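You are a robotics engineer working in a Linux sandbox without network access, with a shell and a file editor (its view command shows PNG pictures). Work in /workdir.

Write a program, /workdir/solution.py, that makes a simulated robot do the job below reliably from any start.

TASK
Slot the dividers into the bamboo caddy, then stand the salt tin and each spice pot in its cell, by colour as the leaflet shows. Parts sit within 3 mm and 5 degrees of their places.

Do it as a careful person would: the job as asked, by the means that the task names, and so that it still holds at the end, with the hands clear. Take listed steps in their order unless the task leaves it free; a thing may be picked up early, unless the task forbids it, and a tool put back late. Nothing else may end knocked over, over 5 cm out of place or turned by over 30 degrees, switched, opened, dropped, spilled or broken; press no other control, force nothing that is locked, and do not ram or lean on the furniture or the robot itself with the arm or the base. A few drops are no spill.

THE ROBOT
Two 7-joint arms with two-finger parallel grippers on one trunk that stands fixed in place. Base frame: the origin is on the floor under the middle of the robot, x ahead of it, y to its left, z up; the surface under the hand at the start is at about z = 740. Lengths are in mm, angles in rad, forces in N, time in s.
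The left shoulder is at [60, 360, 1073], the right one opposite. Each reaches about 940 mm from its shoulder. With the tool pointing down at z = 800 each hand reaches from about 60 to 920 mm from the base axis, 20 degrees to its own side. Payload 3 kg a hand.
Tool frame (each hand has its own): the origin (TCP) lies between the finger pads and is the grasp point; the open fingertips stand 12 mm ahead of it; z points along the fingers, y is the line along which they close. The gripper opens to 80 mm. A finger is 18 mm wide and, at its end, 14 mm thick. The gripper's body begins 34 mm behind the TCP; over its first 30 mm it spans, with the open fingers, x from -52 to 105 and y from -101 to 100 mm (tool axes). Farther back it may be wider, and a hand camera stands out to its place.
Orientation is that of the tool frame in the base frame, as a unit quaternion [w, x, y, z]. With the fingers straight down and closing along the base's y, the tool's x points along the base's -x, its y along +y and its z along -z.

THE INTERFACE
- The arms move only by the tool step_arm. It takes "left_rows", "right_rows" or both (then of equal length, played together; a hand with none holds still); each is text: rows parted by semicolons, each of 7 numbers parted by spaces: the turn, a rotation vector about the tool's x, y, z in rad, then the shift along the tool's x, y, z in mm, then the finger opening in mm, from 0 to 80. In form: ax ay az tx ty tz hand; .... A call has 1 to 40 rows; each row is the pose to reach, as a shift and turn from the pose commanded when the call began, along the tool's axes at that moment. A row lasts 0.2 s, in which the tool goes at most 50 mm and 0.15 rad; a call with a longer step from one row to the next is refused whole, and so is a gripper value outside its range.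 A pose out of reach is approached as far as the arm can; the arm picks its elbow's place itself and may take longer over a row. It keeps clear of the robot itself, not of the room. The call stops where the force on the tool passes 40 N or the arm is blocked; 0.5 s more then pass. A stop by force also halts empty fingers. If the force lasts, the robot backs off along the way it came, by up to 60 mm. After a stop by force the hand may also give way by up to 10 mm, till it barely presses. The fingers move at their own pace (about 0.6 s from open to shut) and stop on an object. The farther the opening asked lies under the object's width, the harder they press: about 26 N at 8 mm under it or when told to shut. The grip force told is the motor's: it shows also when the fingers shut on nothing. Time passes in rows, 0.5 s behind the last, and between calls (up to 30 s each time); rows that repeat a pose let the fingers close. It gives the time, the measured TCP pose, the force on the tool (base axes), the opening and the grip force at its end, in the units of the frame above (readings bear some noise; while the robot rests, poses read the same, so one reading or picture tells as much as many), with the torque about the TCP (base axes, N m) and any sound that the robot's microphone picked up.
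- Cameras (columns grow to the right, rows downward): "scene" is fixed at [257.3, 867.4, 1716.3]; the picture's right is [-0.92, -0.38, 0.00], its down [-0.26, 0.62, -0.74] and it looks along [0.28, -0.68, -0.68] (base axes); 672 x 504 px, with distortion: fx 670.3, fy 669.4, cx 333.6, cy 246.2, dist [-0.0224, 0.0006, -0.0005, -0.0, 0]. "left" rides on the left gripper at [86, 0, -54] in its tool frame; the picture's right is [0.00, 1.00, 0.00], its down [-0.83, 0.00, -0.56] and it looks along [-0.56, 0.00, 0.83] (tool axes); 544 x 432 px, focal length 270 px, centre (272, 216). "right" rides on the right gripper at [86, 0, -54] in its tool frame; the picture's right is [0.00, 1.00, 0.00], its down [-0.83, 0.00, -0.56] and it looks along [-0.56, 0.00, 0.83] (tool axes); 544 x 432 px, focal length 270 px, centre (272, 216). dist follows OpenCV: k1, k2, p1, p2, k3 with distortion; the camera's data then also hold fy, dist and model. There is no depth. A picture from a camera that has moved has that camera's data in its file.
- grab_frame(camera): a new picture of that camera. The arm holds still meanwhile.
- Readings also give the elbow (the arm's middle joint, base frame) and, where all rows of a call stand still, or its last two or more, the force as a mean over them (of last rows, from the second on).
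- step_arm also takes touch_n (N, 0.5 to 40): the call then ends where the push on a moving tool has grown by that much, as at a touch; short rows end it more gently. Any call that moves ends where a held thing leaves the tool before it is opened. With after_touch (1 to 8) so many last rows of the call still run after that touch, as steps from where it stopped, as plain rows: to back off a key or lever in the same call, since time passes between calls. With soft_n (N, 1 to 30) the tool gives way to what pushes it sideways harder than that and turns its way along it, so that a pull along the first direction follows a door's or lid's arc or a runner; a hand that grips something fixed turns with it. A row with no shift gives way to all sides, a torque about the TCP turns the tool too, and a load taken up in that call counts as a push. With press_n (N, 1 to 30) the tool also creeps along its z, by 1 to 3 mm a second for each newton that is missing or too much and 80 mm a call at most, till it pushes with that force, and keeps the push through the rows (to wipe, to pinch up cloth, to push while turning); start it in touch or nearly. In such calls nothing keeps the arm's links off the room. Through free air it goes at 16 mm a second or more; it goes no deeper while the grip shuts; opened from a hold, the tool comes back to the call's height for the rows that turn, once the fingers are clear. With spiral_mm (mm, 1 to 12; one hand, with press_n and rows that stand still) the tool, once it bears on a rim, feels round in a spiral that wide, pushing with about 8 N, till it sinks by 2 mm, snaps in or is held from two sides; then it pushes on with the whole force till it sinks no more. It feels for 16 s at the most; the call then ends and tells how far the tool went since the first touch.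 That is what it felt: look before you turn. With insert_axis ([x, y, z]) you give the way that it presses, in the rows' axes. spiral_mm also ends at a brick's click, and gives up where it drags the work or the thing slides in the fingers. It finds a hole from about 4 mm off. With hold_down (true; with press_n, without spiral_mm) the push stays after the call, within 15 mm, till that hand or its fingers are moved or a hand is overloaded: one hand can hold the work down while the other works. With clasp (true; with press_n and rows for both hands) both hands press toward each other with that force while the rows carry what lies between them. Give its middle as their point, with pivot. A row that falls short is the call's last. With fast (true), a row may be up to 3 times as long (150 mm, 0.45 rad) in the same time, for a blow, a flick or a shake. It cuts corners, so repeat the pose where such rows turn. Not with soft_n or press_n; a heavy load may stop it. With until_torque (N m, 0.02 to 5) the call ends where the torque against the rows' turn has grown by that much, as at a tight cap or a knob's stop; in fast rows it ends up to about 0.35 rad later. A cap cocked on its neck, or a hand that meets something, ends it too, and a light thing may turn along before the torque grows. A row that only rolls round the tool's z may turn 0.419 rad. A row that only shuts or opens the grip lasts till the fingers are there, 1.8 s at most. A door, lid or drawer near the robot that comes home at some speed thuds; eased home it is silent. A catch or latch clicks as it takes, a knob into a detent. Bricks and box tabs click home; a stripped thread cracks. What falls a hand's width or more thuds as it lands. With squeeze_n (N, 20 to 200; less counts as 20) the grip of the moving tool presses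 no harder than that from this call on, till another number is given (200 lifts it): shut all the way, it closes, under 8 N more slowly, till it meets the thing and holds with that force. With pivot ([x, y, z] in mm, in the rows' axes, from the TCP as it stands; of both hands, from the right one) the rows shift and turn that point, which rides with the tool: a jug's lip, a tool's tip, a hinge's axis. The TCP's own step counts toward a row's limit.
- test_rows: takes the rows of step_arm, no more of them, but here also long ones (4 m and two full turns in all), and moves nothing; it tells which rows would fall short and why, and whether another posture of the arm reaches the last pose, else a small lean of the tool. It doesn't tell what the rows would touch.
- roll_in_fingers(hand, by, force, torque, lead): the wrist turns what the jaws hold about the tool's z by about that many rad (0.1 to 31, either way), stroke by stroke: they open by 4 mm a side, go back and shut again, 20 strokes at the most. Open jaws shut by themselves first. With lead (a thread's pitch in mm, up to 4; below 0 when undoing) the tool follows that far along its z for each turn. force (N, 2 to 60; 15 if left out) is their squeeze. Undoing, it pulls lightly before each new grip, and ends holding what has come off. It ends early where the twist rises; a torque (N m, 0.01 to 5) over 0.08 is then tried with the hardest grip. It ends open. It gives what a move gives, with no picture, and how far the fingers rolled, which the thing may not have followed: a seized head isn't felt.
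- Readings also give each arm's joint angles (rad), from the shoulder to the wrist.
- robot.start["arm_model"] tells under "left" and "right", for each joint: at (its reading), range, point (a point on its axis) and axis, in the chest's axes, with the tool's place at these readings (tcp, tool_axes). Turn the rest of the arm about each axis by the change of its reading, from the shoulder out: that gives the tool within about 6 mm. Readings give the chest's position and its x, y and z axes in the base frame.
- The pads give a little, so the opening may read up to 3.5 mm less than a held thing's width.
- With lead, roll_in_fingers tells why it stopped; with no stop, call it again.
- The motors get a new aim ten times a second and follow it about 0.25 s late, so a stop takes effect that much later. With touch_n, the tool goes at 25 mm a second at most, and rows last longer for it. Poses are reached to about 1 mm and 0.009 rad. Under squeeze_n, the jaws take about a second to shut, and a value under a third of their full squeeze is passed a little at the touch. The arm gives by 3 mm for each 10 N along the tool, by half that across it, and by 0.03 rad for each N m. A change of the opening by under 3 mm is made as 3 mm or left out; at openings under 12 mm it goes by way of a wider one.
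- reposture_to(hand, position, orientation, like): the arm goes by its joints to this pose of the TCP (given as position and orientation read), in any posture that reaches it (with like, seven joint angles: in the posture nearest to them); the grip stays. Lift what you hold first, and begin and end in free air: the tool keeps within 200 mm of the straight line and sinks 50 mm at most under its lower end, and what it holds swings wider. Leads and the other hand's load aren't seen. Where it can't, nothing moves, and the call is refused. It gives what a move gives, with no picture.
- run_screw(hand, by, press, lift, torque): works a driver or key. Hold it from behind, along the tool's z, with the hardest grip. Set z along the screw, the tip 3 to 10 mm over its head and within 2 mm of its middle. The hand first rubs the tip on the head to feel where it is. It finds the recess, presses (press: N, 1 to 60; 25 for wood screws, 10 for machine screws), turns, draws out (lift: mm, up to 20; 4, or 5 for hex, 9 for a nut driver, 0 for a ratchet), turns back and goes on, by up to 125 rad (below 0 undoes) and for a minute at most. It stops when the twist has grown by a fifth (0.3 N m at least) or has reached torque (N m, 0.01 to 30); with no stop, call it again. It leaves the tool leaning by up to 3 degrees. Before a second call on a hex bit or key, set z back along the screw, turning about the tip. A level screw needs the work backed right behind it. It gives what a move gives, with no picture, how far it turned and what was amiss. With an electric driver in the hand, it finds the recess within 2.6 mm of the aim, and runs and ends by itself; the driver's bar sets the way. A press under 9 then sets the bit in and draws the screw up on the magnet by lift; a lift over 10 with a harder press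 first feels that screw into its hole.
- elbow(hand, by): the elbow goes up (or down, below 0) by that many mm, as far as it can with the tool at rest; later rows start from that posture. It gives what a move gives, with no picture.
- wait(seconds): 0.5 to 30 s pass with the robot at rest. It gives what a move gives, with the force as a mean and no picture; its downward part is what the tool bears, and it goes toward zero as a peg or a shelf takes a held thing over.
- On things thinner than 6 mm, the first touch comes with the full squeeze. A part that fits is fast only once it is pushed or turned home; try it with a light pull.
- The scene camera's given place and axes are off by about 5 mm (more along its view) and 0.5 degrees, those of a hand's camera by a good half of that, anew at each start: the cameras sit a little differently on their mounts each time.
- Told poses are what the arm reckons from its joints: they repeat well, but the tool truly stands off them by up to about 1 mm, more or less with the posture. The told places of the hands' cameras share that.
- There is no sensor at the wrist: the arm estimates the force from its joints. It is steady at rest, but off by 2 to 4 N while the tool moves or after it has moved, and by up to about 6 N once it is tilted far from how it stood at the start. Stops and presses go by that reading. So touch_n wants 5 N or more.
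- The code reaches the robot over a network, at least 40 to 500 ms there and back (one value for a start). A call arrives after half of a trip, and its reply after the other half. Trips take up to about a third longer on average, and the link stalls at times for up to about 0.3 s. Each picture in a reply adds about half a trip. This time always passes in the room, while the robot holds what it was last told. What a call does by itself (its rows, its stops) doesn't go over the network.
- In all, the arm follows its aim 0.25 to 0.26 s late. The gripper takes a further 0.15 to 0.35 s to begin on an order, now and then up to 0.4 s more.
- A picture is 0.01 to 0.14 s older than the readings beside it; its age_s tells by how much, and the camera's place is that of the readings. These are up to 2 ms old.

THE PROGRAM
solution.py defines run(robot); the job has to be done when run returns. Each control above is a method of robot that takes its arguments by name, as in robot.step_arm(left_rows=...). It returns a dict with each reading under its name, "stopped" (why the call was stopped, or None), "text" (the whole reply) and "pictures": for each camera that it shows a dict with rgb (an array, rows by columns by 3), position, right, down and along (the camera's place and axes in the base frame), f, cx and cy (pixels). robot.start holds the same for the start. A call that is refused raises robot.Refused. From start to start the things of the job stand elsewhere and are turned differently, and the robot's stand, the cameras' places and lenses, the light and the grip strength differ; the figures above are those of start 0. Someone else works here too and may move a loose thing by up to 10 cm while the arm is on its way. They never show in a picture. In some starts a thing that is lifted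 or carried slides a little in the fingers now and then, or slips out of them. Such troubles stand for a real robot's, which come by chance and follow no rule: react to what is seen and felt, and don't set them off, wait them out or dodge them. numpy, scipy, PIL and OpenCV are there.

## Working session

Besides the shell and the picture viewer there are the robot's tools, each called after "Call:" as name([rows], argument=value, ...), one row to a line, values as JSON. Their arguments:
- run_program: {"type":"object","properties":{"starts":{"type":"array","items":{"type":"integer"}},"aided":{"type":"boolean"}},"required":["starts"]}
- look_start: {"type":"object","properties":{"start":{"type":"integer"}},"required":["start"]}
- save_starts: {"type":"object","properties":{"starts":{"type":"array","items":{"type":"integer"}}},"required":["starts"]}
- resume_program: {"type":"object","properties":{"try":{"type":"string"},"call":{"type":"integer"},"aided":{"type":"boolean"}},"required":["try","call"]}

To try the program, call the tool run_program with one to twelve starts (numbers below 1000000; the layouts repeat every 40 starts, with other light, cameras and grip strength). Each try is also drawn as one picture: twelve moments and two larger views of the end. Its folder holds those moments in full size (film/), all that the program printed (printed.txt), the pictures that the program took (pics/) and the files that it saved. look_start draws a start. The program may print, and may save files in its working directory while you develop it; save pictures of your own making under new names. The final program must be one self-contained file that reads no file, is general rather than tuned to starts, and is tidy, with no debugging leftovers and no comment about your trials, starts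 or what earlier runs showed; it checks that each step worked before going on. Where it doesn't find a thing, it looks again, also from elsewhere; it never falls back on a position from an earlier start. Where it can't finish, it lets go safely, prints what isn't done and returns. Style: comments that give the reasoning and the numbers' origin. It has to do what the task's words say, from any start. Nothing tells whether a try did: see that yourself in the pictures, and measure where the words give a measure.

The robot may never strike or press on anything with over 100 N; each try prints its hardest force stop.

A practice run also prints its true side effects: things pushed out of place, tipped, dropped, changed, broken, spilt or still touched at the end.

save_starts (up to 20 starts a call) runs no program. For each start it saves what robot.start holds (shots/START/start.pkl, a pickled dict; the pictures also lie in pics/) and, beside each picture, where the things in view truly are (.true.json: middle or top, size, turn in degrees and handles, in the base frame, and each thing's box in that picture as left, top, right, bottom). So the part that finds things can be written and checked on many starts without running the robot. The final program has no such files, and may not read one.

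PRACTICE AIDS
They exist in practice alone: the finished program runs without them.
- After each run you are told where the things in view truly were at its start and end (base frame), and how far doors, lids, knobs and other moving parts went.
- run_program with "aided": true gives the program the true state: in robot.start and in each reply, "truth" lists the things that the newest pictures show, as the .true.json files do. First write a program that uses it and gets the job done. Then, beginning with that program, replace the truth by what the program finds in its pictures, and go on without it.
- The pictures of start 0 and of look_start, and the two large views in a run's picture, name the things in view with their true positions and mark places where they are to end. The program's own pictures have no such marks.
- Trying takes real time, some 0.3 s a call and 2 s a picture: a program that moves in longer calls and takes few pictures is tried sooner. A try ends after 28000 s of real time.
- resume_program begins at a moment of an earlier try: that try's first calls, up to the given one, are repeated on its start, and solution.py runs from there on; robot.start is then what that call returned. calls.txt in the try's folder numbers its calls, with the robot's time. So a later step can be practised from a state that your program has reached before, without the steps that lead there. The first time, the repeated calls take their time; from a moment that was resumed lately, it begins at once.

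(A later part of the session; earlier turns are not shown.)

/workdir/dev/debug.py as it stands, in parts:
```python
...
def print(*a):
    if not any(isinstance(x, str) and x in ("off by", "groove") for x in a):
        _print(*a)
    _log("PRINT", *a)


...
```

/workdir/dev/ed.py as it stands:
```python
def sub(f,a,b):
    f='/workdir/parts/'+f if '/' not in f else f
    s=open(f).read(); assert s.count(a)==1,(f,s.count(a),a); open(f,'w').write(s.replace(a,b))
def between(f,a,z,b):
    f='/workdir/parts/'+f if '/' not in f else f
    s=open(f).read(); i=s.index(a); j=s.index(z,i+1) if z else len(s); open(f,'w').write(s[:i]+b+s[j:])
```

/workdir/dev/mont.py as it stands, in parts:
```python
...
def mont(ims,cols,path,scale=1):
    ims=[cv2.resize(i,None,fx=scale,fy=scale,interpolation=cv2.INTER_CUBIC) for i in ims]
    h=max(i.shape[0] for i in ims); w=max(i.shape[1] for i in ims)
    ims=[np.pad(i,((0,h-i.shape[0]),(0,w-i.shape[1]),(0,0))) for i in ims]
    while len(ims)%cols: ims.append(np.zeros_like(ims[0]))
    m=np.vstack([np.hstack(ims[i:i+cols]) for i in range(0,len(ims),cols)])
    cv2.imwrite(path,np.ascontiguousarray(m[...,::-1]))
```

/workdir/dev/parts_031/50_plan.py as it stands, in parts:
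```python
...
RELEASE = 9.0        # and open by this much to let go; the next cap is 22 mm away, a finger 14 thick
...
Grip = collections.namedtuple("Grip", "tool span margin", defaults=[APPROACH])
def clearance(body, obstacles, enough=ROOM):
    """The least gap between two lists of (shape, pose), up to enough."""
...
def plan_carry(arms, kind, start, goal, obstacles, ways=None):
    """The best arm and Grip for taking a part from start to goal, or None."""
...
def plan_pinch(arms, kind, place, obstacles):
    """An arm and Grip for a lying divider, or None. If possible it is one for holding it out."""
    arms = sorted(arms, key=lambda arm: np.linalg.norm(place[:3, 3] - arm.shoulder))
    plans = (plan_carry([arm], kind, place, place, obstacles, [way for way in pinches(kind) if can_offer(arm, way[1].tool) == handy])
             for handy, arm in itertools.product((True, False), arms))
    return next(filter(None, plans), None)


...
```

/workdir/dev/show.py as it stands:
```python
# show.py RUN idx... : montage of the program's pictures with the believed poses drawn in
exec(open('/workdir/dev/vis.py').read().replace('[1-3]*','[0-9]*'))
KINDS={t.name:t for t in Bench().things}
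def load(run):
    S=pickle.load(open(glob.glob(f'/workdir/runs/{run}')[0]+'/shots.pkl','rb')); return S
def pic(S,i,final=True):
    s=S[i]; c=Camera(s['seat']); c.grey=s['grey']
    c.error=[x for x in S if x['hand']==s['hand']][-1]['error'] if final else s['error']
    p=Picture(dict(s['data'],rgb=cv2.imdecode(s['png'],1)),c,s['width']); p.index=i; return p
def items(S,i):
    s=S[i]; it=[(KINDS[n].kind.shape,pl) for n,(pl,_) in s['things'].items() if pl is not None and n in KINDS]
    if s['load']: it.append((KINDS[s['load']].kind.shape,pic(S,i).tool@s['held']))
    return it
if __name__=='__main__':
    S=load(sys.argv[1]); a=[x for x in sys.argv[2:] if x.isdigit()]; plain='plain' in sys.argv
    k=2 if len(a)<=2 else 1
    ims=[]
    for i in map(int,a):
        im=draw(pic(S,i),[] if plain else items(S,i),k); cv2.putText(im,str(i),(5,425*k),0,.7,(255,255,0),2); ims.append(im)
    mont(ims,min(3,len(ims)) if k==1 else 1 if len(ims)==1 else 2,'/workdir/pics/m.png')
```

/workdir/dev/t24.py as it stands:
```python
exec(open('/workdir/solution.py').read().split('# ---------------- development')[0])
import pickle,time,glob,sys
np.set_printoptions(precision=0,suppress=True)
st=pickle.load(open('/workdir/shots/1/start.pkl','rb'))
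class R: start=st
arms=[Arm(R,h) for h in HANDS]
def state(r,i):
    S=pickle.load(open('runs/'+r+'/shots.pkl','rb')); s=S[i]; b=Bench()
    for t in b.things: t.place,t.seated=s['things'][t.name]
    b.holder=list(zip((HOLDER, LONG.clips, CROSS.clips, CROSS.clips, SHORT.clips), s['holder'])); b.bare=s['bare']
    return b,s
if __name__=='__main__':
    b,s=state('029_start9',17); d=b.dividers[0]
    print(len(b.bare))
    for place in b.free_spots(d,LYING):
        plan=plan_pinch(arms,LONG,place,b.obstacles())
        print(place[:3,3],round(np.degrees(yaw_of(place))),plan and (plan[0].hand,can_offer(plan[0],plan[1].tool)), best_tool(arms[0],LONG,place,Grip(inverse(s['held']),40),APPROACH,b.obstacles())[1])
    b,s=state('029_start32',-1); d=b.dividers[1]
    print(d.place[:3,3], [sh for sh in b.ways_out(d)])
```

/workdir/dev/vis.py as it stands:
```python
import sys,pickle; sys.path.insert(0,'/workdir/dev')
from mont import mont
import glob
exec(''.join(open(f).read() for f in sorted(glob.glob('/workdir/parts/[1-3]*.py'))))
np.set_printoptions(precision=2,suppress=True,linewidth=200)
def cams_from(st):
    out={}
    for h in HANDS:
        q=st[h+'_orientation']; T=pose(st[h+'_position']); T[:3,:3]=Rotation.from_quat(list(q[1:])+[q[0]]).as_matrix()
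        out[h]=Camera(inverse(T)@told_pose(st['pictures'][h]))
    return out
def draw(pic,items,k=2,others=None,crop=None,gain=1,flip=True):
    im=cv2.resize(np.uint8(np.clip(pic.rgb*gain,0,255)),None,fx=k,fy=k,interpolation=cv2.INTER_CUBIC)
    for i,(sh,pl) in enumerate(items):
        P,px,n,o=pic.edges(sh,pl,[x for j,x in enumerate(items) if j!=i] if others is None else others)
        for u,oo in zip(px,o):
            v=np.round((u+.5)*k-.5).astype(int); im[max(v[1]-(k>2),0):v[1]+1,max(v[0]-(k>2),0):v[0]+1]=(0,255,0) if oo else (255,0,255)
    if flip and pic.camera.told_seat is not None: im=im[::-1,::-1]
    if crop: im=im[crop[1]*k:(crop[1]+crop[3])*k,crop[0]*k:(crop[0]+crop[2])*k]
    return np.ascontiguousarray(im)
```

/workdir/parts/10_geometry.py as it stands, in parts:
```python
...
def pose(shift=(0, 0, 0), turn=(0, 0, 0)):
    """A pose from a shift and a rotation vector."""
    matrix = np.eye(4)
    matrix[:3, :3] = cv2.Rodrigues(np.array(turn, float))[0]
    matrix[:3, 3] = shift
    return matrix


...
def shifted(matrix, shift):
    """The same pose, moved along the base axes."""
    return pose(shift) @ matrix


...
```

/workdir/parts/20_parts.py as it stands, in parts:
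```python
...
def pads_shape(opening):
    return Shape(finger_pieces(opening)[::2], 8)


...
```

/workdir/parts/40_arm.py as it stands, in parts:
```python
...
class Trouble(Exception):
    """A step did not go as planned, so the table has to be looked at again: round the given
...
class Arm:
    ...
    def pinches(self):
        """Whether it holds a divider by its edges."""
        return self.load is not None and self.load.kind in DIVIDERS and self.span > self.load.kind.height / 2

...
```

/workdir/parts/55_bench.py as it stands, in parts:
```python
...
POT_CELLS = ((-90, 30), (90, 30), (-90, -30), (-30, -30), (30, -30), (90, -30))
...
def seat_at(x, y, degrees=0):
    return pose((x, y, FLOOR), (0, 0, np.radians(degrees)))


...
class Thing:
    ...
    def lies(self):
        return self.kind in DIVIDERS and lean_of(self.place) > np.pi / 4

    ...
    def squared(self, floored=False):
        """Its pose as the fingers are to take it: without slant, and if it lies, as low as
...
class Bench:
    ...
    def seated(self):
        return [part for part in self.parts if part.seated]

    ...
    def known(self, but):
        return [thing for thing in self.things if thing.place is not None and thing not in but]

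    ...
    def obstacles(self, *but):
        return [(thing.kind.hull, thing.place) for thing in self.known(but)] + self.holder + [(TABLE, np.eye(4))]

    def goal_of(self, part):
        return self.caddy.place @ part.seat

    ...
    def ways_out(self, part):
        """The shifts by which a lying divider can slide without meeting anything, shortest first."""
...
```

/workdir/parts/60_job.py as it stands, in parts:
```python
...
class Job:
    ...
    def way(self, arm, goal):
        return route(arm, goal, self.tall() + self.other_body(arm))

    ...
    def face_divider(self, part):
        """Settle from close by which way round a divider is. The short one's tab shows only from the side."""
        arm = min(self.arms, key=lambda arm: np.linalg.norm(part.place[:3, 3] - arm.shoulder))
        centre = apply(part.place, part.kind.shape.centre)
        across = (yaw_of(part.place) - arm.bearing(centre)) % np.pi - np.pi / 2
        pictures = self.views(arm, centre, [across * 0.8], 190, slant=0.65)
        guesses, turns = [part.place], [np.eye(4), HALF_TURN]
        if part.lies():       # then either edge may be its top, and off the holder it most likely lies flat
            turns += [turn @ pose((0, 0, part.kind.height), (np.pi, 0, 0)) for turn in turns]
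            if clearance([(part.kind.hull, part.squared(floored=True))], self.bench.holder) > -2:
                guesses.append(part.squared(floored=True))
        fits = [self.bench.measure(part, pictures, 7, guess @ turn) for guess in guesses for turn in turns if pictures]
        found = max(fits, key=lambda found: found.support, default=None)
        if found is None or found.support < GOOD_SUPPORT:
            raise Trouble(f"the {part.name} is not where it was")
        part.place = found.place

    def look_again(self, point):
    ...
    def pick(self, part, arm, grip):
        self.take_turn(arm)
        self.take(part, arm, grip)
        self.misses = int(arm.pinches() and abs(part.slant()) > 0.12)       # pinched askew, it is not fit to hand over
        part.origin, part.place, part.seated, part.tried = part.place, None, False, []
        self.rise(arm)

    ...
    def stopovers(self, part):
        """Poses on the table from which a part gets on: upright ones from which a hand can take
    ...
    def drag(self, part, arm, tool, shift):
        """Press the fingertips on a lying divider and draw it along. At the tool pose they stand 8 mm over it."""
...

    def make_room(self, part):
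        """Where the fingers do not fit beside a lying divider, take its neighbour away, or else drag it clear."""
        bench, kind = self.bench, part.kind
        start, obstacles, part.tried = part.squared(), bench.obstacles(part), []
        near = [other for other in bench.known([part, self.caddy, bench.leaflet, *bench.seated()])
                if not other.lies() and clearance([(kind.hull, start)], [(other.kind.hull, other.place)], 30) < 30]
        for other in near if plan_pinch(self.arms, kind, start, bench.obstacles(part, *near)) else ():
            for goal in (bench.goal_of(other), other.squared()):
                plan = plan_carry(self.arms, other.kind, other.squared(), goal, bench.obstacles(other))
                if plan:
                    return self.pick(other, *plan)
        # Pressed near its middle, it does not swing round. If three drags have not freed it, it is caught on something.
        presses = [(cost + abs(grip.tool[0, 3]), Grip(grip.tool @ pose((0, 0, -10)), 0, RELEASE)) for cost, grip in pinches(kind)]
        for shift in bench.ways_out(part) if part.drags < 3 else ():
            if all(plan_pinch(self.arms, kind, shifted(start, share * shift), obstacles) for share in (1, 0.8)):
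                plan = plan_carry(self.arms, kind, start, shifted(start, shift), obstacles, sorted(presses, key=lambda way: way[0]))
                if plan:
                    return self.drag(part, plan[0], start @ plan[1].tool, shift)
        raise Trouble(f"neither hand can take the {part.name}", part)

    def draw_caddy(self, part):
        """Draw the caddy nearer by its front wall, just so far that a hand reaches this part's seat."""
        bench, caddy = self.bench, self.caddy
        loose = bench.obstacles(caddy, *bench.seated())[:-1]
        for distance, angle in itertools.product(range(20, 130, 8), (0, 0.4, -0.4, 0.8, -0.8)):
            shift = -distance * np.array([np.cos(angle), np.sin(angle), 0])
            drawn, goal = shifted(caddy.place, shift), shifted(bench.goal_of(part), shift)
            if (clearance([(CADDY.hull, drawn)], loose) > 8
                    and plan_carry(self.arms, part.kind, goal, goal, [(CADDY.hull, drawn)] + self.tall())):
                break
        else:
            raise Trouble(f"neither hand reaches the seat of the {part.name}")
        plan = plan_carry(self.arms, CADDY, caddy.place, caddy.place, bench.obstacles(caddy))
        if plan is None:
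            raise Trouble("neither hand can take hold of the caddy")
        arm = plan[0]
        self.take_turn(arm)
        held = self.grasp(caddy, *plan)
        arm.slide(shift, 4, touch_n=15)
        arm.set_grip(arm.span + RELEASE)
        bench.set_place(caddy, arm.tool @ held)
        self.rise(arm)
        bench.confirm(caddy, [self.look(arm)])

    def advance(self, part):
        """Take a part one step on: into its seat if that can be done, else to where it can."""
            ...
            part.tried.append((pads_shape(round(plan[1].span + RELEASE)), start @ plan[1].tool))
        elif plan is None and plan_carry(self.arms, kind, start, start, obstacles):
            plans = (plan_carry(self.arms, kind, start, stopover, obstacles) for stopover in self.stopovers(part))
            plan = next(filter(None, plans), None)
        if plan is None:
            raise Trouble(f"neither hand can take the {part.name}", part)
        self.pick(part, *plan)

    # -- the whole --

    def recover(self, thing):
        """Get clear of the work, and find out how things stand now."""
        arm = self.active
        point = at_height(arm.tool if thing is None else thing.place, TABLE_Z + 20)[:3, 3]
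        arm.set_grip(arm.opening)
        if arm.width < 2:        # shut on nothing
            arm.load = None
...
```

Call:
run_program(starts=[74,75,76,77,79,59], aided=true)

```text
start 74: the program ran to its end; ended at 332 s after 198 calls; force stops 0; side effects: none; picture: runs/034_start74/film.png
truly, at the start (base frame, mm): bamboo caddy middle [736.0, -25.0, 763.0], turned -86.0 degrees; long divider middle [551.0, 268.0, 768.0], turned 24.0 degrees; cross divider middle [523.0, 206.0, 768.0], turned 24.0 degrees; cross divider middle [541.0, 165.0, 768.0], turned 24.0 degrees; short divider middle [654.0, 239.0, 768.0], turned 24.0 degrees; paprika pot middle [649.0, -310.0, 783.0], turned 48.0 degrees; turmeric pot middle [764.0, -202.0, 783.0], turned 103.0 degrees; oregano pot middle [840.0, -294.0, 783.0], turned 19.0 degrees; cumin pot middle [600.0, -120.0, 783.0], turned -161.0 degrees; pepper pot middle [667.0, -212.0, 783.0], turned -130.0 degrees; juniper pot middle [561.0, -238.0, 783.0], turned -111.0 degrees; sea salt tin middle [506.0, -12.0, 781.0], turned -57.0 degrees; divider holder middle [568.0, 226.0, 749.0], turned -66.0 degrees; pulp strainer middle [595.0, -480.0, 755.0], turned -90.0 degrees; leaflet middle [936.0, -34.0, 873.0], turned -91.0 degrees
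truly, at the end (base frame, mm): bamboo caddy middle [736.0, -24.0, 763.0], turned -86.0 degrees; long divider middle [735.0, -24.0, 766.0], turned 94.0 degrees; cross divider middle [731.0, 36.0, 766.0], turned 4.0 degrees; cross divider middle [740.0, -84.0, 766.0], turned -176.0 degrees; short divider middle [706.0, -26.0, 766.0], turned 4.0 degrees; paprika pot middle [649.0, -310.0, 783.0], turned 48.0 degrees; turmeric pot middle [764.0, -202.0, 783.0], turned 103.0 degrees; oregano pot middle [840.0, -294.0, 783.0], turned 19.0 degrees; cumin pot middle [600.0, -120.0, 783.0], turned -161.0 degrees; pepper pot middle [667.0, -212.0, 783.0], turned -130.0 degrees; juniper pot middle [561.0, -238.0, 783.0], turned -111.0 degrees; sea salt tin middle [775.0, -20.0, 804.0], turned -86.0 degrees; pulp strainer middle [595.0, -480.0, 755.0], turned -90.0 degrees; drip dish middle [555.0, -625.0, 749.0], turned -90.0 degrees; divider holder middle [568.0, 227.0, 749.0], turned -66.0 degrees
Trouble: DROP salt tin.
Trouble: neither hand can take the salt tin.
Trouble: neither hand can take the salt tin.
Trouble: neither hand can take the salt tin.
Trouble: neither hand can take the salt tin.
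Not done. Not in the caddy: salt tin, black pot, blue pot, red pot, yellow pot, green pot, orange pot
[198 calls, 65 pictures, robot 331.9 s, real 652 s]

start 75: the program ran to its end; ended at 797 s after 384 calls; force stops 0; side effects: none; picture: runs/034_start75/film.png
truly, at the start (base frame, mm): bamboo caddy middle [778.0, 68.0, 763.0], turned -94.0 degrees; long divider middle [633.0, 329.0, 768.0], turned -2.0 degrees; cross divider middle [582.0, 285.0, 768.0], turned -2.0 degrees; cross divider middle [581.0, 240.0, 768.0], turned -2.0 degrees; short divider middle [715.0, 259.0, 768.0], turned -2.0 degrees; paprika pot middle [684.0, -269.0, 783.0], turned 45.0 degrees; turmeric pot middle [807.0, -165.0, 783.0], turned 48.0 degrees; oregano pot middle [900.0, -236.0, 783.0], turned 153.0 degrees; cumin pot middle [503.0, -99.0, 783.0], turned -143.0 degrees; pepper pot middle [648.0, -100.0, 783.0], turned 114.0 degrees; juniper pot middle [558.0, -191.0, 783.0], turned -21.0 degrees; sea salt tin middle [589.0, 56.0, 781.0], turned 81.0 degrees; divider holder middle [632.0, 284.0, 749.0], turned -92.0 degrees; pulp strainer middle [645.0, -380.0, 755.0], turned -90.0 degrees; drip dish middle [605.0, -525.0, 749.0], turned -90.0 degrees; spouted juice bowl middle [766.0, -471.0, 762.0], turned -102.0 degrees
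truly, at the end (base frame, mm): bamboo caddy middle [779.0, 68.0, 763.0], turned -94.0 degrees; long divider middle [779.0, 68.0, 766.0], turned -94.0 degrees; cross divider middle [775.0, 8.0, 766.0], turned -4.0 degrees; cross divider middle [784.0, 128.0, 766.0], turned -4.0 degrees; short divider middle [751.0, 70.0, 766.0], turned -4.0 degrees; paprika pot middle [680.0, -276.0, 783.0], turned 43.0 degrees; turmeric pot middle [807.0, -165.0, 783.0], turned 48.0 degrees; oregano pot middle [902.0, -236.0, 783.0], turned 153.0 degrees; cumin pot middle [503.0, -99.0, 783.0], turned -143.0 degrees; pepper pot middle [817.0, 153.0, 789.0], turned 131.0 degrees; juniper pot middle [850.0, -243.0, 765.0], turned -171.0 degrees; sea salt tin middle [810.0, 65.0, 787.0], turned 86.0 degrees; drip dish middle [605.0, -525.0, 749.0], turned -90.0 degrees; pulp strainer middle [645.0, -380.0, 755.0], turned -90.0 degrees; divider holder middle [632.0, 282.0, 749.0], turned -91.0 degrees
Trouble: the left arm did not arrive: stopped in row 4 (left hand): the held thing left the tool; the commanded pose is now the measured one.
Trouble: DROP left cross divider.
Trouble: the left arm did not arrive: stopped in row 4 (left hand): the held thing left the tool; the commanded pose is now the measured one.
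Trouble: DROP black pot.
Trouble: the black pot is not where it was.
Trouble: DROP blue pot.
Trouble: neither hand can take the blue pot.
Trouble: neither hand can take the blue pot.
Trouble: neither hand can take the blue pot.
Trouble: neither hand can take the blue pot.
Not done. Not in the caddy: blue pot, red pot, yellow pot, green pot, orange pot
[384 calls, 111 pictures, robot 796.7 s, real 1429 s]

start 76: the program ran to its end; ended at 211 s after 91 calls; force stops 0; side effects: none; picture: runs/034_start76/film.png
truly, at the start (base frame, mm): bamboo caddy middle [642.0, -20.0, 763.0], turned -175.0 degrees; long divider middle [696.0, 292.0, 768.0], turned -3.0 degrees; cross divider middle [644.0, 249.0, 768.0], turned -3.0 degrees; cross divider middle [641.0, 204.0, 768.0], turned -3.0 degrees; short divider middle [776.0, 221.0, 768.0], turned -3.0 degrees; paprika pot middle [614.0, -256.0, 783.0], turned 103.0 degrees; turmeric pot middle [754.0, -201.0, 783.0], turned 143.0 degrees; oregano pot middle [723.0, -292.0, 783.0], turned -6.0 degrees; cumin pot middle [408.0, -72.0, 783.0], turned 124.0 degrees; pepper pot middle [625.0, -167.0, 783.0], turned 29.0 degrees; juniper pot middle [467.0, -183.0, 783.0], turned -178.0 degrees; sea salt tin middle [468.0, 194.0, 781.0], turned -104.0 degrees; pulp strainer middle [595.0, -430.0, 755.0], turned -90.0 degrees; divider holder middle [694.0, 247.0, 749.0], turned -93.0 degrees; drip dish middle [555.0, -575.0, 749.0], turned -90.0 degrees; spouted juice bowl middle [716.0, -521.0, 762.0], turned -102.0 degrees
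truly, at the end (base frame, mm): bamboo caddy middle [642.0, -20.0, 763.0], turned -175.0 degrees; long divider middle [655.0, 57.0, 760.0], turned 5.0 degrees; cross divider middle [644.0, 249.0, 768.0], turned -3.0 degrees; cross divider middle [641.0, 204.0, 768.0], turned -3.0 degrees; short divider middle [776.0, 221.0, 768.0], turned -3.0 degrees; paprika pot middle [614.0, -256.0, 783.0], turned 103.0 degrees; turmeric pot middle [754.0, -201.0, 783.0], turned 143.0 degrees; oregano pot middle [723.0, -292.0, 783.0], turned -6.0 degrees; cumin pot middle [408.0, -72.0, 783.0], turned 124.0 degrees; pepper pot middle [625.0, -167.0, 783.0], turned 29.0 degrees; juniper pot middle [467.0, -183.0, 783.0], turned -178.0 degrees; sea salt tin middle [468.0, 194.0, 781.0], turned -104.0 degrees; pulp strainer middle [595.0, -430.0, 755.0], turned -90.0 degrees; drip dish middle [555.0, -575.0, 749.0], turned -90.0 degrees
Trouble: DROP long divider.
Trouble: neither hand can take the long divider.
Trouble: neither hand can take the long divider.
Trouble: neither hand can take the long divider.
Trouble: neither hand can take the long divider.
Not done. Not in the caddy: long divider, left cross divider, right cross divider, short divider, salt tin, black pot, blue pot, red pot, yellow pot, green pot, orange pot
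[91 calls, 32 pictures, robot 210.9 s, real 341 s]

start 77: the program ran to its end; ended at 411 s after 202 calls; force stops 0; side effects: none; picture: runs/034_start77/film.png
truly, at the start (base frame, mm): bamboo caddy middle [683.0, 40.0, 763.0], turned -83.0 degrees; long divider middle [674.0, 316.0, 768.0], turned -4.0 degrees; cross divider middle [621.0, 274.0, 768.0], turned -4.0 degrees; cross divider middle [618.0, 229.0, 768.0], turned -4.0 degrees; short divider middle [752.0, 243.0, 768.0], turned -4.0 degrees; paprika pot middle [642.0, -294.0, 783.0], turned 137.0 degrees; turmeric pot middle [766.0, -200.0, 783.0], turned -121.0 degrees; oregano pot middle [755.0, -291.0, 783.0], turned 180.0 degrees; cumin pot middle [523.0, -141.0, 783.0], turned 64.0 degrees; pepper pot middle [661.0, -192.0, 783.0], turned -50.0 degrees; juniper pot middle [388.0, -215.0, 783.0], turned -125.0 degrees; sea salt tin middle [480.0, -5.0, 781.0], turned -121.0 degrees; divider holder middle [670.0, 271.0, 749.0], turned -94.0 degrees; pulp strainer middle [595.0, -430.0, 755.0], turned -90.0 degrees; spouted juice bowl middle [716.0, -521.0, 762.0], turned -102.0 degrees; drip dish middle [555.0, -575.0, 749.0], turned -90.0 degrees
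truly, at the end (base frame, mm): bamboo caddy middle [684.0, 39.0, 763.0], turned -84.0 degrees; long divider middle [684.0, 39.0, 766.0], turned -84.0 degrees; cross divider middle [691.0, -21.0, 766.0], turned 6.0 degrees; cross divider middle [678.0, 98.0, 766.0], turned 6.0 degrees; short divider middle [648.0, 78.0, 778.0], turned 10.0 degrees; paprika pot middle [642.0, -294.0, 783.0], turned 137.0 degrees; turmeric pot middle [766.0, -200.0, 783.0], turned -121.0 degrees; oregano pot middle [755.0, -291.0, 783.0], turned 180.0 degrees; cumin pot middle [523.0, -141.0, 783.0], turned 64.0 degrees; pepper pot middle [661.0, -192.0, 783.0], turned -50.0 degrees; juniper pot middle [388.0, -215.0, 783.0], turned -125.0 degrees; sea salt tin middle [480.0, -5.0, 781.0], turned -121.0 degrees; pulp strainer middle [595.0, -430.0, 755.0], turned -90.0 degrees; drip dish middle [555.0, -575.0, 749.0], turned -90.0 degrees
Trouble: the left arm did not arrive: stopped in row 5 (left hand): the held thing left the tool; the commanded pose is now the measured one.
Trouble: the left arm did not arrive: stopped in row 5 (left hand): the held thing left the tool; the commanded pose is now the measured one.
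Trouble: the left arm did not arrive: stopped in row 5 (left hand): the held thing left the tool; the commanded pose is now the measured one.
Trouble: DROP short divider.
Trouble: the short divider is not where it was.
Trouble: the short divider is not where it was.
Trouble: the short divider is not where it was.
Not done. Not in the caddy: short divider, salt tin, black pot, blue pot, red pot, yellow pot, green pot, orange pot
[202 calls, 68 pictures, robot 411.1 s, real 765 s]

start 79: the program ran to its end; ended at 734 s after 398 calls; force stops 0; side effects: none; picture: runs/034_start79/film.png
truly, at the start (base frame, mm): bamboo caddy middle [775.0, 173.0, 763.0], turned -89.0 degrees; long divider middle [646.0, 467.0, 768.0], turned 25.0 degrees; cross divider middle [619.0, 405.0, 768.0], turned 25.0 degrees; cross divider middle [639.0, 364.0, 768.0], turned 25.0 degrees; short divider middle [749.0, 441.0, 768.0], turned 25.0 degrees; paprika pot middle [720.0, -152.0, 783.0], turned -117.0 degrees; turmeric pot middle [826.0, -7.0, 783.0], turned -119.0 degrees; oregano pot middle [833.0, -95.0, 783.0], turned -86.0 degrees; cumin pot middle [595.0, 25.0, 783.0], turned 167.0 degrees; pepper pot middle [717.0, 0.0, 783.0], turned -84.0 degrees; juniper pot middle [531.0, -96.0, 783.0], turned 71.0 degrees; sea salt tin middle [644.0, 201.0, 781.0], turned 81.0 degrees; pulp strainer middle [695.0, -280.0, 755.0], turned -90.0 degrees; divider holder middle [665.0, 426.0, 749.0], turned -65.0 degrees; drip dish middle [655.0, -425.0, 749.0], turned -90.0 degrees; spouted juice bowl middle [816.0, -371.0, 762.0], turned -102.0 degrees
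truly, at the end (base frame, mm): bamboo caddy middle [775.0, 172.0, 763.0], turned -89.0 degrees; long divider middle [776.0, 172.0, 766.0], turned -89.0 degrees; cross divider middle [775.0, 232.0, 766.0], turned 1.0 degrees; cross divider middle [777.0, 112.0, 766.0], turned -179.0 degrees; short divider middle [747.0, 171.0, 766.0], turned 1.0 degrees; paprika pot middle [745.0, 260.0, 789.0], turned -105.0 degrees; turmeric pot middle [747.0, 202.0, 789.0], turned -47.0 degrees; oregano pot middle [747.0, 143.0, 789.0], turned -87.0 degrees; cumin pot middle [745.0, 80.0, 789.0], turned 109.0 degrees; pepper pot middle [804.0, 262.0, 789.0], turned -86.0 degrees; juniper pot middle [806.0, 81.0, 789.0], turned 91.0 degrees; sea salt tin middle [805.0, 172.0, 787.0], turned 91.0 degrees; drip dish middle [655.0, -425.0, 749.0], turned -90.0 degrees; divider holder middle [664.0, 427.0, 749.0], turned -65.0 degrees
Trouble: DROP long divider.
Trouble: DROP right cross divider.
Trouble: the green pot is not where it was.
Done.
[398 calls, 117 pictures, robot 734.3 s, real 1386 s]

start 59: the program ran to its end; ended at 854 s after 411 calls; force stops 0; side effects: none; picture: runs/034_start59/film.png
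truly, at the start (base frame, mm): bamboo caddy middle [719.0, 47.0, 763.0], turned -80.0 degrees; long divider middle [682.0, 344.0, 768.0], turned -10.0 degrees; cross divider middle [625.0, 308.0, 768.0], turned -10.0 degrees; cross divider middle [617.0, 264.0, 768.0], turned -10.0 degrees; short divider middle [752.0, 263.0, 768.0], turned -10.0 degrees; paprika pot middle [566.0, -260.0, 783.0], turned -49.0 degrees; turmeric pot middle [734.0, -156.0, 783.0], turned 83.0 degrees; oregano pot middle [834.0, -265.0, 783.0], turned -155.0 degrees; cumin pot middle [474.0, -41.0, 783.0], turned -18.0 degrees; pepper pot middle [582.0, -159.0, 783.0], turned -100.0 degrees; juniper pot middle [467.0, -136.0, 783.0], turned 61.0 degrees; sea salt tin middle [545.0, 70.0, 781.0], turned -74.0 degrees; divider holder middle [674.0, 299.0, 749.0], turned -100.0 degrees; pulp strainer middle [595.0, -430.0, 755.0], turned -90.0 degrees
truly, at the end (base frame, mm): bamboo caddy middle [719.0, 48.0, 763.0], turned -80.0 degrees; long divider middle [720.0, 48.0, 766.0], turned 100.0 degrees; cross divider middle [709.0, 107.0, 766.0], turned 10.0 degrees; cross divider middle [730.0, -11.0, 766.0], turned -170.0 degrees; short divider middle [691.0, 43.0, 766.0], turned 10.0 degrees; paprika pot middle [675.0, 131.0, 789.0], turned -94.0 degrees; turmeric pot middle [686.0, 73.0, 789.0], turned 63.0 degrees; oregano pot middle [695.0, 13.0, 789.0], turned -52.0 degrees; cumin pot middle [706.0, -44.0, 789.0], turned -40.0 degrees; pepper pot middle [734.0, 142.0, 789.0], turned -83.0 degrees; juniper pot middle [765.0, -35.0, 789.0], turned 76.0 degrees; sea salt tin middle [750.0, 52.0, 787.0], turned -80.0 degrees; pulp strainer middle [595.0, -430.0, 755.0], turned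 -90.0 degrees; drip dish middle [555.0, -575.0, 749.0], turned -90.0 degrees
Trouble: DROP long divider.
Trouble: DROP right cross divider.
Done.
[411 calls, 116 pictures, robot 854.3 s, real 1626 s]
```

```bash
cd /workdir; for s in 74 75 76 77; do grep -h "DROPPED" runs/034_start$s/log.txt | cut -c1-200; grep -h "search" runs/034_start$s/log.txt | tail -2 | sed -e 's/  */ /g'| cut -c1-140; done; grep -h "fit short" runs/034_start77/log.txt | tail -4 | sed -e 's/  */ /g'| cut -c1-140; python - <<'E'
exec(open('/workdir/dev/show.py').read().split("if __name__")[0])
ims=[]
for r in ('034_start74','034_start75','034_start76','034_start77'):
    S=load(r); i=len(S)-1-(r[-2:]=='77'); ims.append(draw(pic(S,i),items(S,i),1))
mont(ims,2,'/workdir/pics/m.png')
E
```

```text
DROPPED salt tin [('sea sal', [-1.0, 39.0, 64.0], 58)]
 search tin None pics[57, 58] 2.4s L0.25 S0.32 n80 lean 90 at [609.4 242.94 764.57] 24
 search tin None pics[57, 58] 4.7s L0.31 S0.76 n288 lean 58 at [740.44 -22.51 782.79] 94
DROPPED left cross divider [('long di', [0.0, -0.0, 26.0], 0), ('cross d', [-201.0, -212.0, 28.0], 0), ('cross d', [-97.0, -116.0, 28.0], 84), ('short d', [-186.0, -77.0, 28.0], 0), ('divider', [-204.
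DROPPED black pot []
DROPPED blue pot [('pepper ', [-88.0, 32.0, 49.0], 0)]
 search pot black pics[91, 92] 0.7s L0.73 S0.99 n191 lean 90 at [423.47 34.92 765.08] 52
 search pot blue pics[103, 104] 0.7s L0.65 S0.97 n95 lean 90 at [ 857.47 -286.02 765.06] -171
DROPPED long divider [('long di', [-20.0, -77.0, 20.0], 0)]
 search tin None pics[26, 27] 2.8s L0.37 S0.29 n36 lean 0 at [375.79 -35.81 740.01] 90
 search tin None pics[26, 27, 28, 29, 30, 31] 9.0s L0.75 S0.73 n297 lean 0 at [468.74 194.23 740.04] 76
DROPPED short divider [('long di', [0.0, 1.0, 26.0], 0), ('cross d', [61.0, 2.0, 26.0], 0), ('cross d', [-59.0, 1.0, 26.0], 0), ('short d', [-42.0, -31.0, 38.0], 90)]
 search short walnut pics[65, 66] 0.1s None
 search short walnut pics[65, 66] 8.7s L0.70 S0.52 n83 lean 37 at [650.8 -48.84 749.73] -39
 fit short walnut pics[67] S0.17 n10 moved [ 0.01 -1.21 0.28] [-2.7 0.85 3.81] err [ 8.72 -137.68 -12.22] dyaw -44.4 
 fit short None pics[67] S0.35 n24 moved [6.82 0.8 4.66] [ 1.08 -0.34 -1.52] err [ 14.6 -142.84 -12.21] dyaw -51.0 
 fit short walnut pics[67] S0.17 n10 moved [-0.01 1.21 0.28] [ 2.7 -0.85 3.81] err [ 8.72 -137.68 -12.22] dyaw -44.4 
 fit short None pics[67] S0.35 n26 moved [-6.83 -0.86 4.65] [-1.13 0.36 -1.59] err [ 14.62 -142.81 -12.22] dyaw -51.1 
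```

View /workdir/pics/m.png

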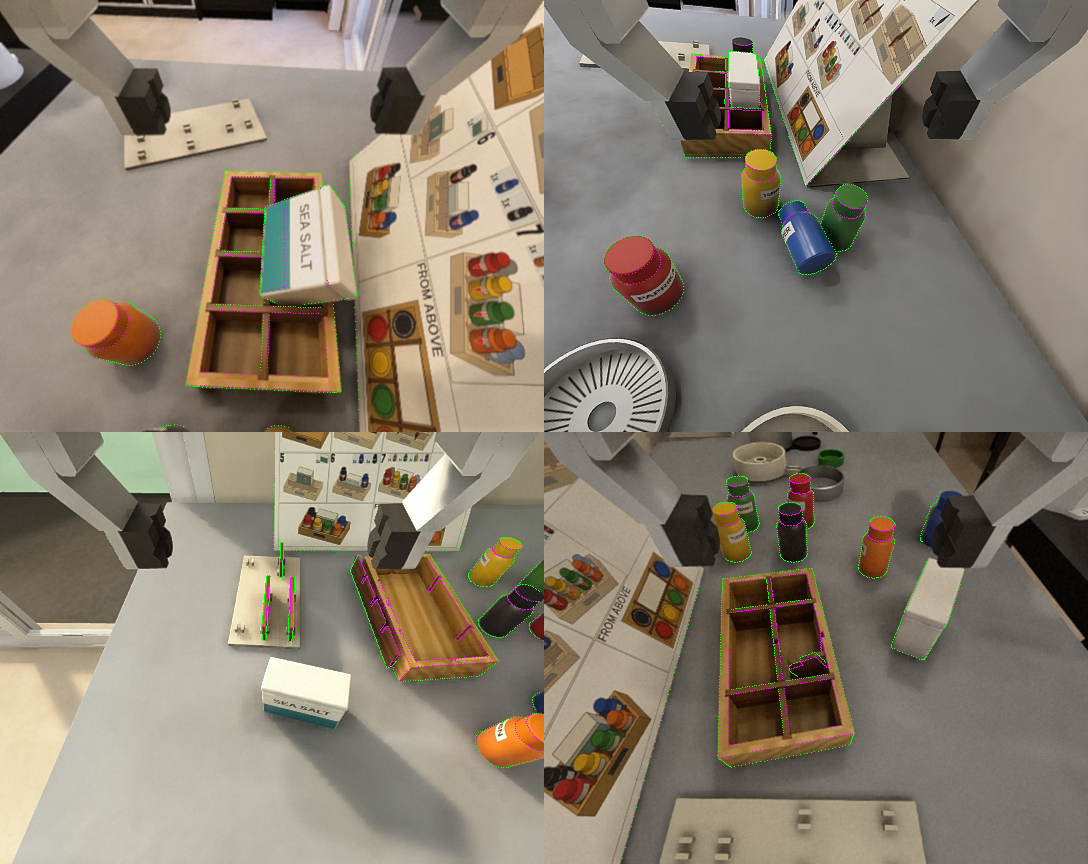

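```bash
cd /workdir; cat > /tmp/e.py <<'E'
exec(open('dev/ed.py').read())
between('60_job.py','    def make_room(self','    def draw_caddy','''    def make_room(self, part):
        """Where the hand does not fit round a part, take a neighbour away, or else drag a lying divider clear."""
        bench, kind = self.bench, part.kind
        start, obstacles, part.tried = part.squared(), bench.obstacles(part), []

        def is_free(*gone):
            left = bench.obstacles(part, *gone)
            return plan_pinch(self.arms, kind, start, left) if part.lies() else plan_carry(self.arms, kind, start, start, left)

        # The palm needs 100 mm. If the hand should fit as it is, only what is close to the fingers can be to blame.
        near = bench.neighbours(part, 30 if is_free() else 100)
        groups = (group for size in (1, 2, 3) for group in itertools.combinations(near, size) if is_free(*group))
        for other in itertools.chain.from_iterable(groups):
            for goal in (bench.goal_of(other), other.squared()):
                plan = plan_carry(self.arms, other.kind, other.squared(), goal, bench.obstacles(other))
                if plan:
                    return self.pick(other, *plan)
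        # If three drags have not freed it, it is caught on something. Pressed near its middle, it does not swing round.
        for shift in bench.ways_out(part) if part.lies() and part.drags < 3 else ():
            if all(plan_pinch(self.arms, kind, shifted(start, share * shift), obstacles) for share in (1, 0.8)):
                presses = [(cost + abs(grip.tool[0, 3]), Grip(grip.tool @ pose((0, 0, -10)), 0, RELEASE)) for cost, grip in pinches(kind)]
                plan = plan_carry(self.arms, kind, start, shifted(start, shift), obstacles, sorted(presses, key=lambda way: way[0]))
                if plan:
                    return self.drag(part, plan[0], start @ plan[1].tool, shift)
        raise Trouble(f"neither hand can take the {part.name}", part)

''')
between('60_job.py','''        if part.lies():
            plan = plan_pinch(self.arms, kind, start, obstacles + part.tried)''','''    # -- the whole --''','''        if part.lies():
            plan = plan_pinch(self.arms, kind, start, obstacles + part.tried)
            if plan:
                part.tried.append((pads_shape(round(plan[1].span + RELEASE)), start @ plan[1].tool))
        elif plan is None and plan_carry(self.arms, kind, start, start, obstacles):
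            plans = (plan_carry(self.arms, kind, start, stopover, obstacles) for stopover in self.stopovers(part))
            plan = next(filter(None, plans), None)
        self.pick(part, *plan) if plan else self.make_room(part)

''')
sub('55_bench.py','''    def goal_of(self, part):''','''    def neighbours(self, part, reach):
        """The loose parts within reach of a part that a hand can take away in one go, nearest first."""
        gaps = {other: clearance([(part.kind.hull, part.squared())], [(other.kind.hull, other.place)], reach)
                for other in self.known([part, self.caddy, self.leaflet, *self.seated()]) if not other.lies()}
        return sorted((other for other in gaps if gaps[other] < reach), key=gaps.get)

    def goal_of(self, part):''')
E
python /tmp/e.py; ./build.sh; cat > dev/t36.py <<'E'
exec(open('/workdir/dev/t24.py').read().split("if __name__")[0])
def trial(run,name):
    b,s=state(run,-1); j=Job(R); j.bench,j.caddy=b,b.caddy
    for pot,cell in zip(b.pots,POT_CELLS): pot.seat=seat_at(*cell)
    j.pick=lambda p,a,g: print('  pick',p.name,a.hand); j.drag=lambda p,a,t,sh: print('  drag',sh); j.face_divider=lambda p:None
    t0=time.time()
    try: j.advance([t for t in b.parts if t.name==name][0])
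    except Trouble as e: print('  ',e)
    print(run,name,round(time.time()-t0,1),'s')
trial('034_start75','blue pot'); trial('034_start76','long divider'); trial('034_start74','salt tin'); trial('030_start9','left cross divider'); trial('029_start32','left cross divider')
E
python dev/t36.py
```

```text
2098 lines
   neither hand can take the blue pot
034_start75 blue pot 0.4 s
   neither hand can take the long divider
034_start76 long divider 1.5 s
   neither hand can take the salt tin
034_start74 salt tin 0.0 s
  pick right cross divider left
030_start9 left cross divider 1.2 s
   neither hand can take the left cross divider
029_start32 left cross divider 3.2 s
```

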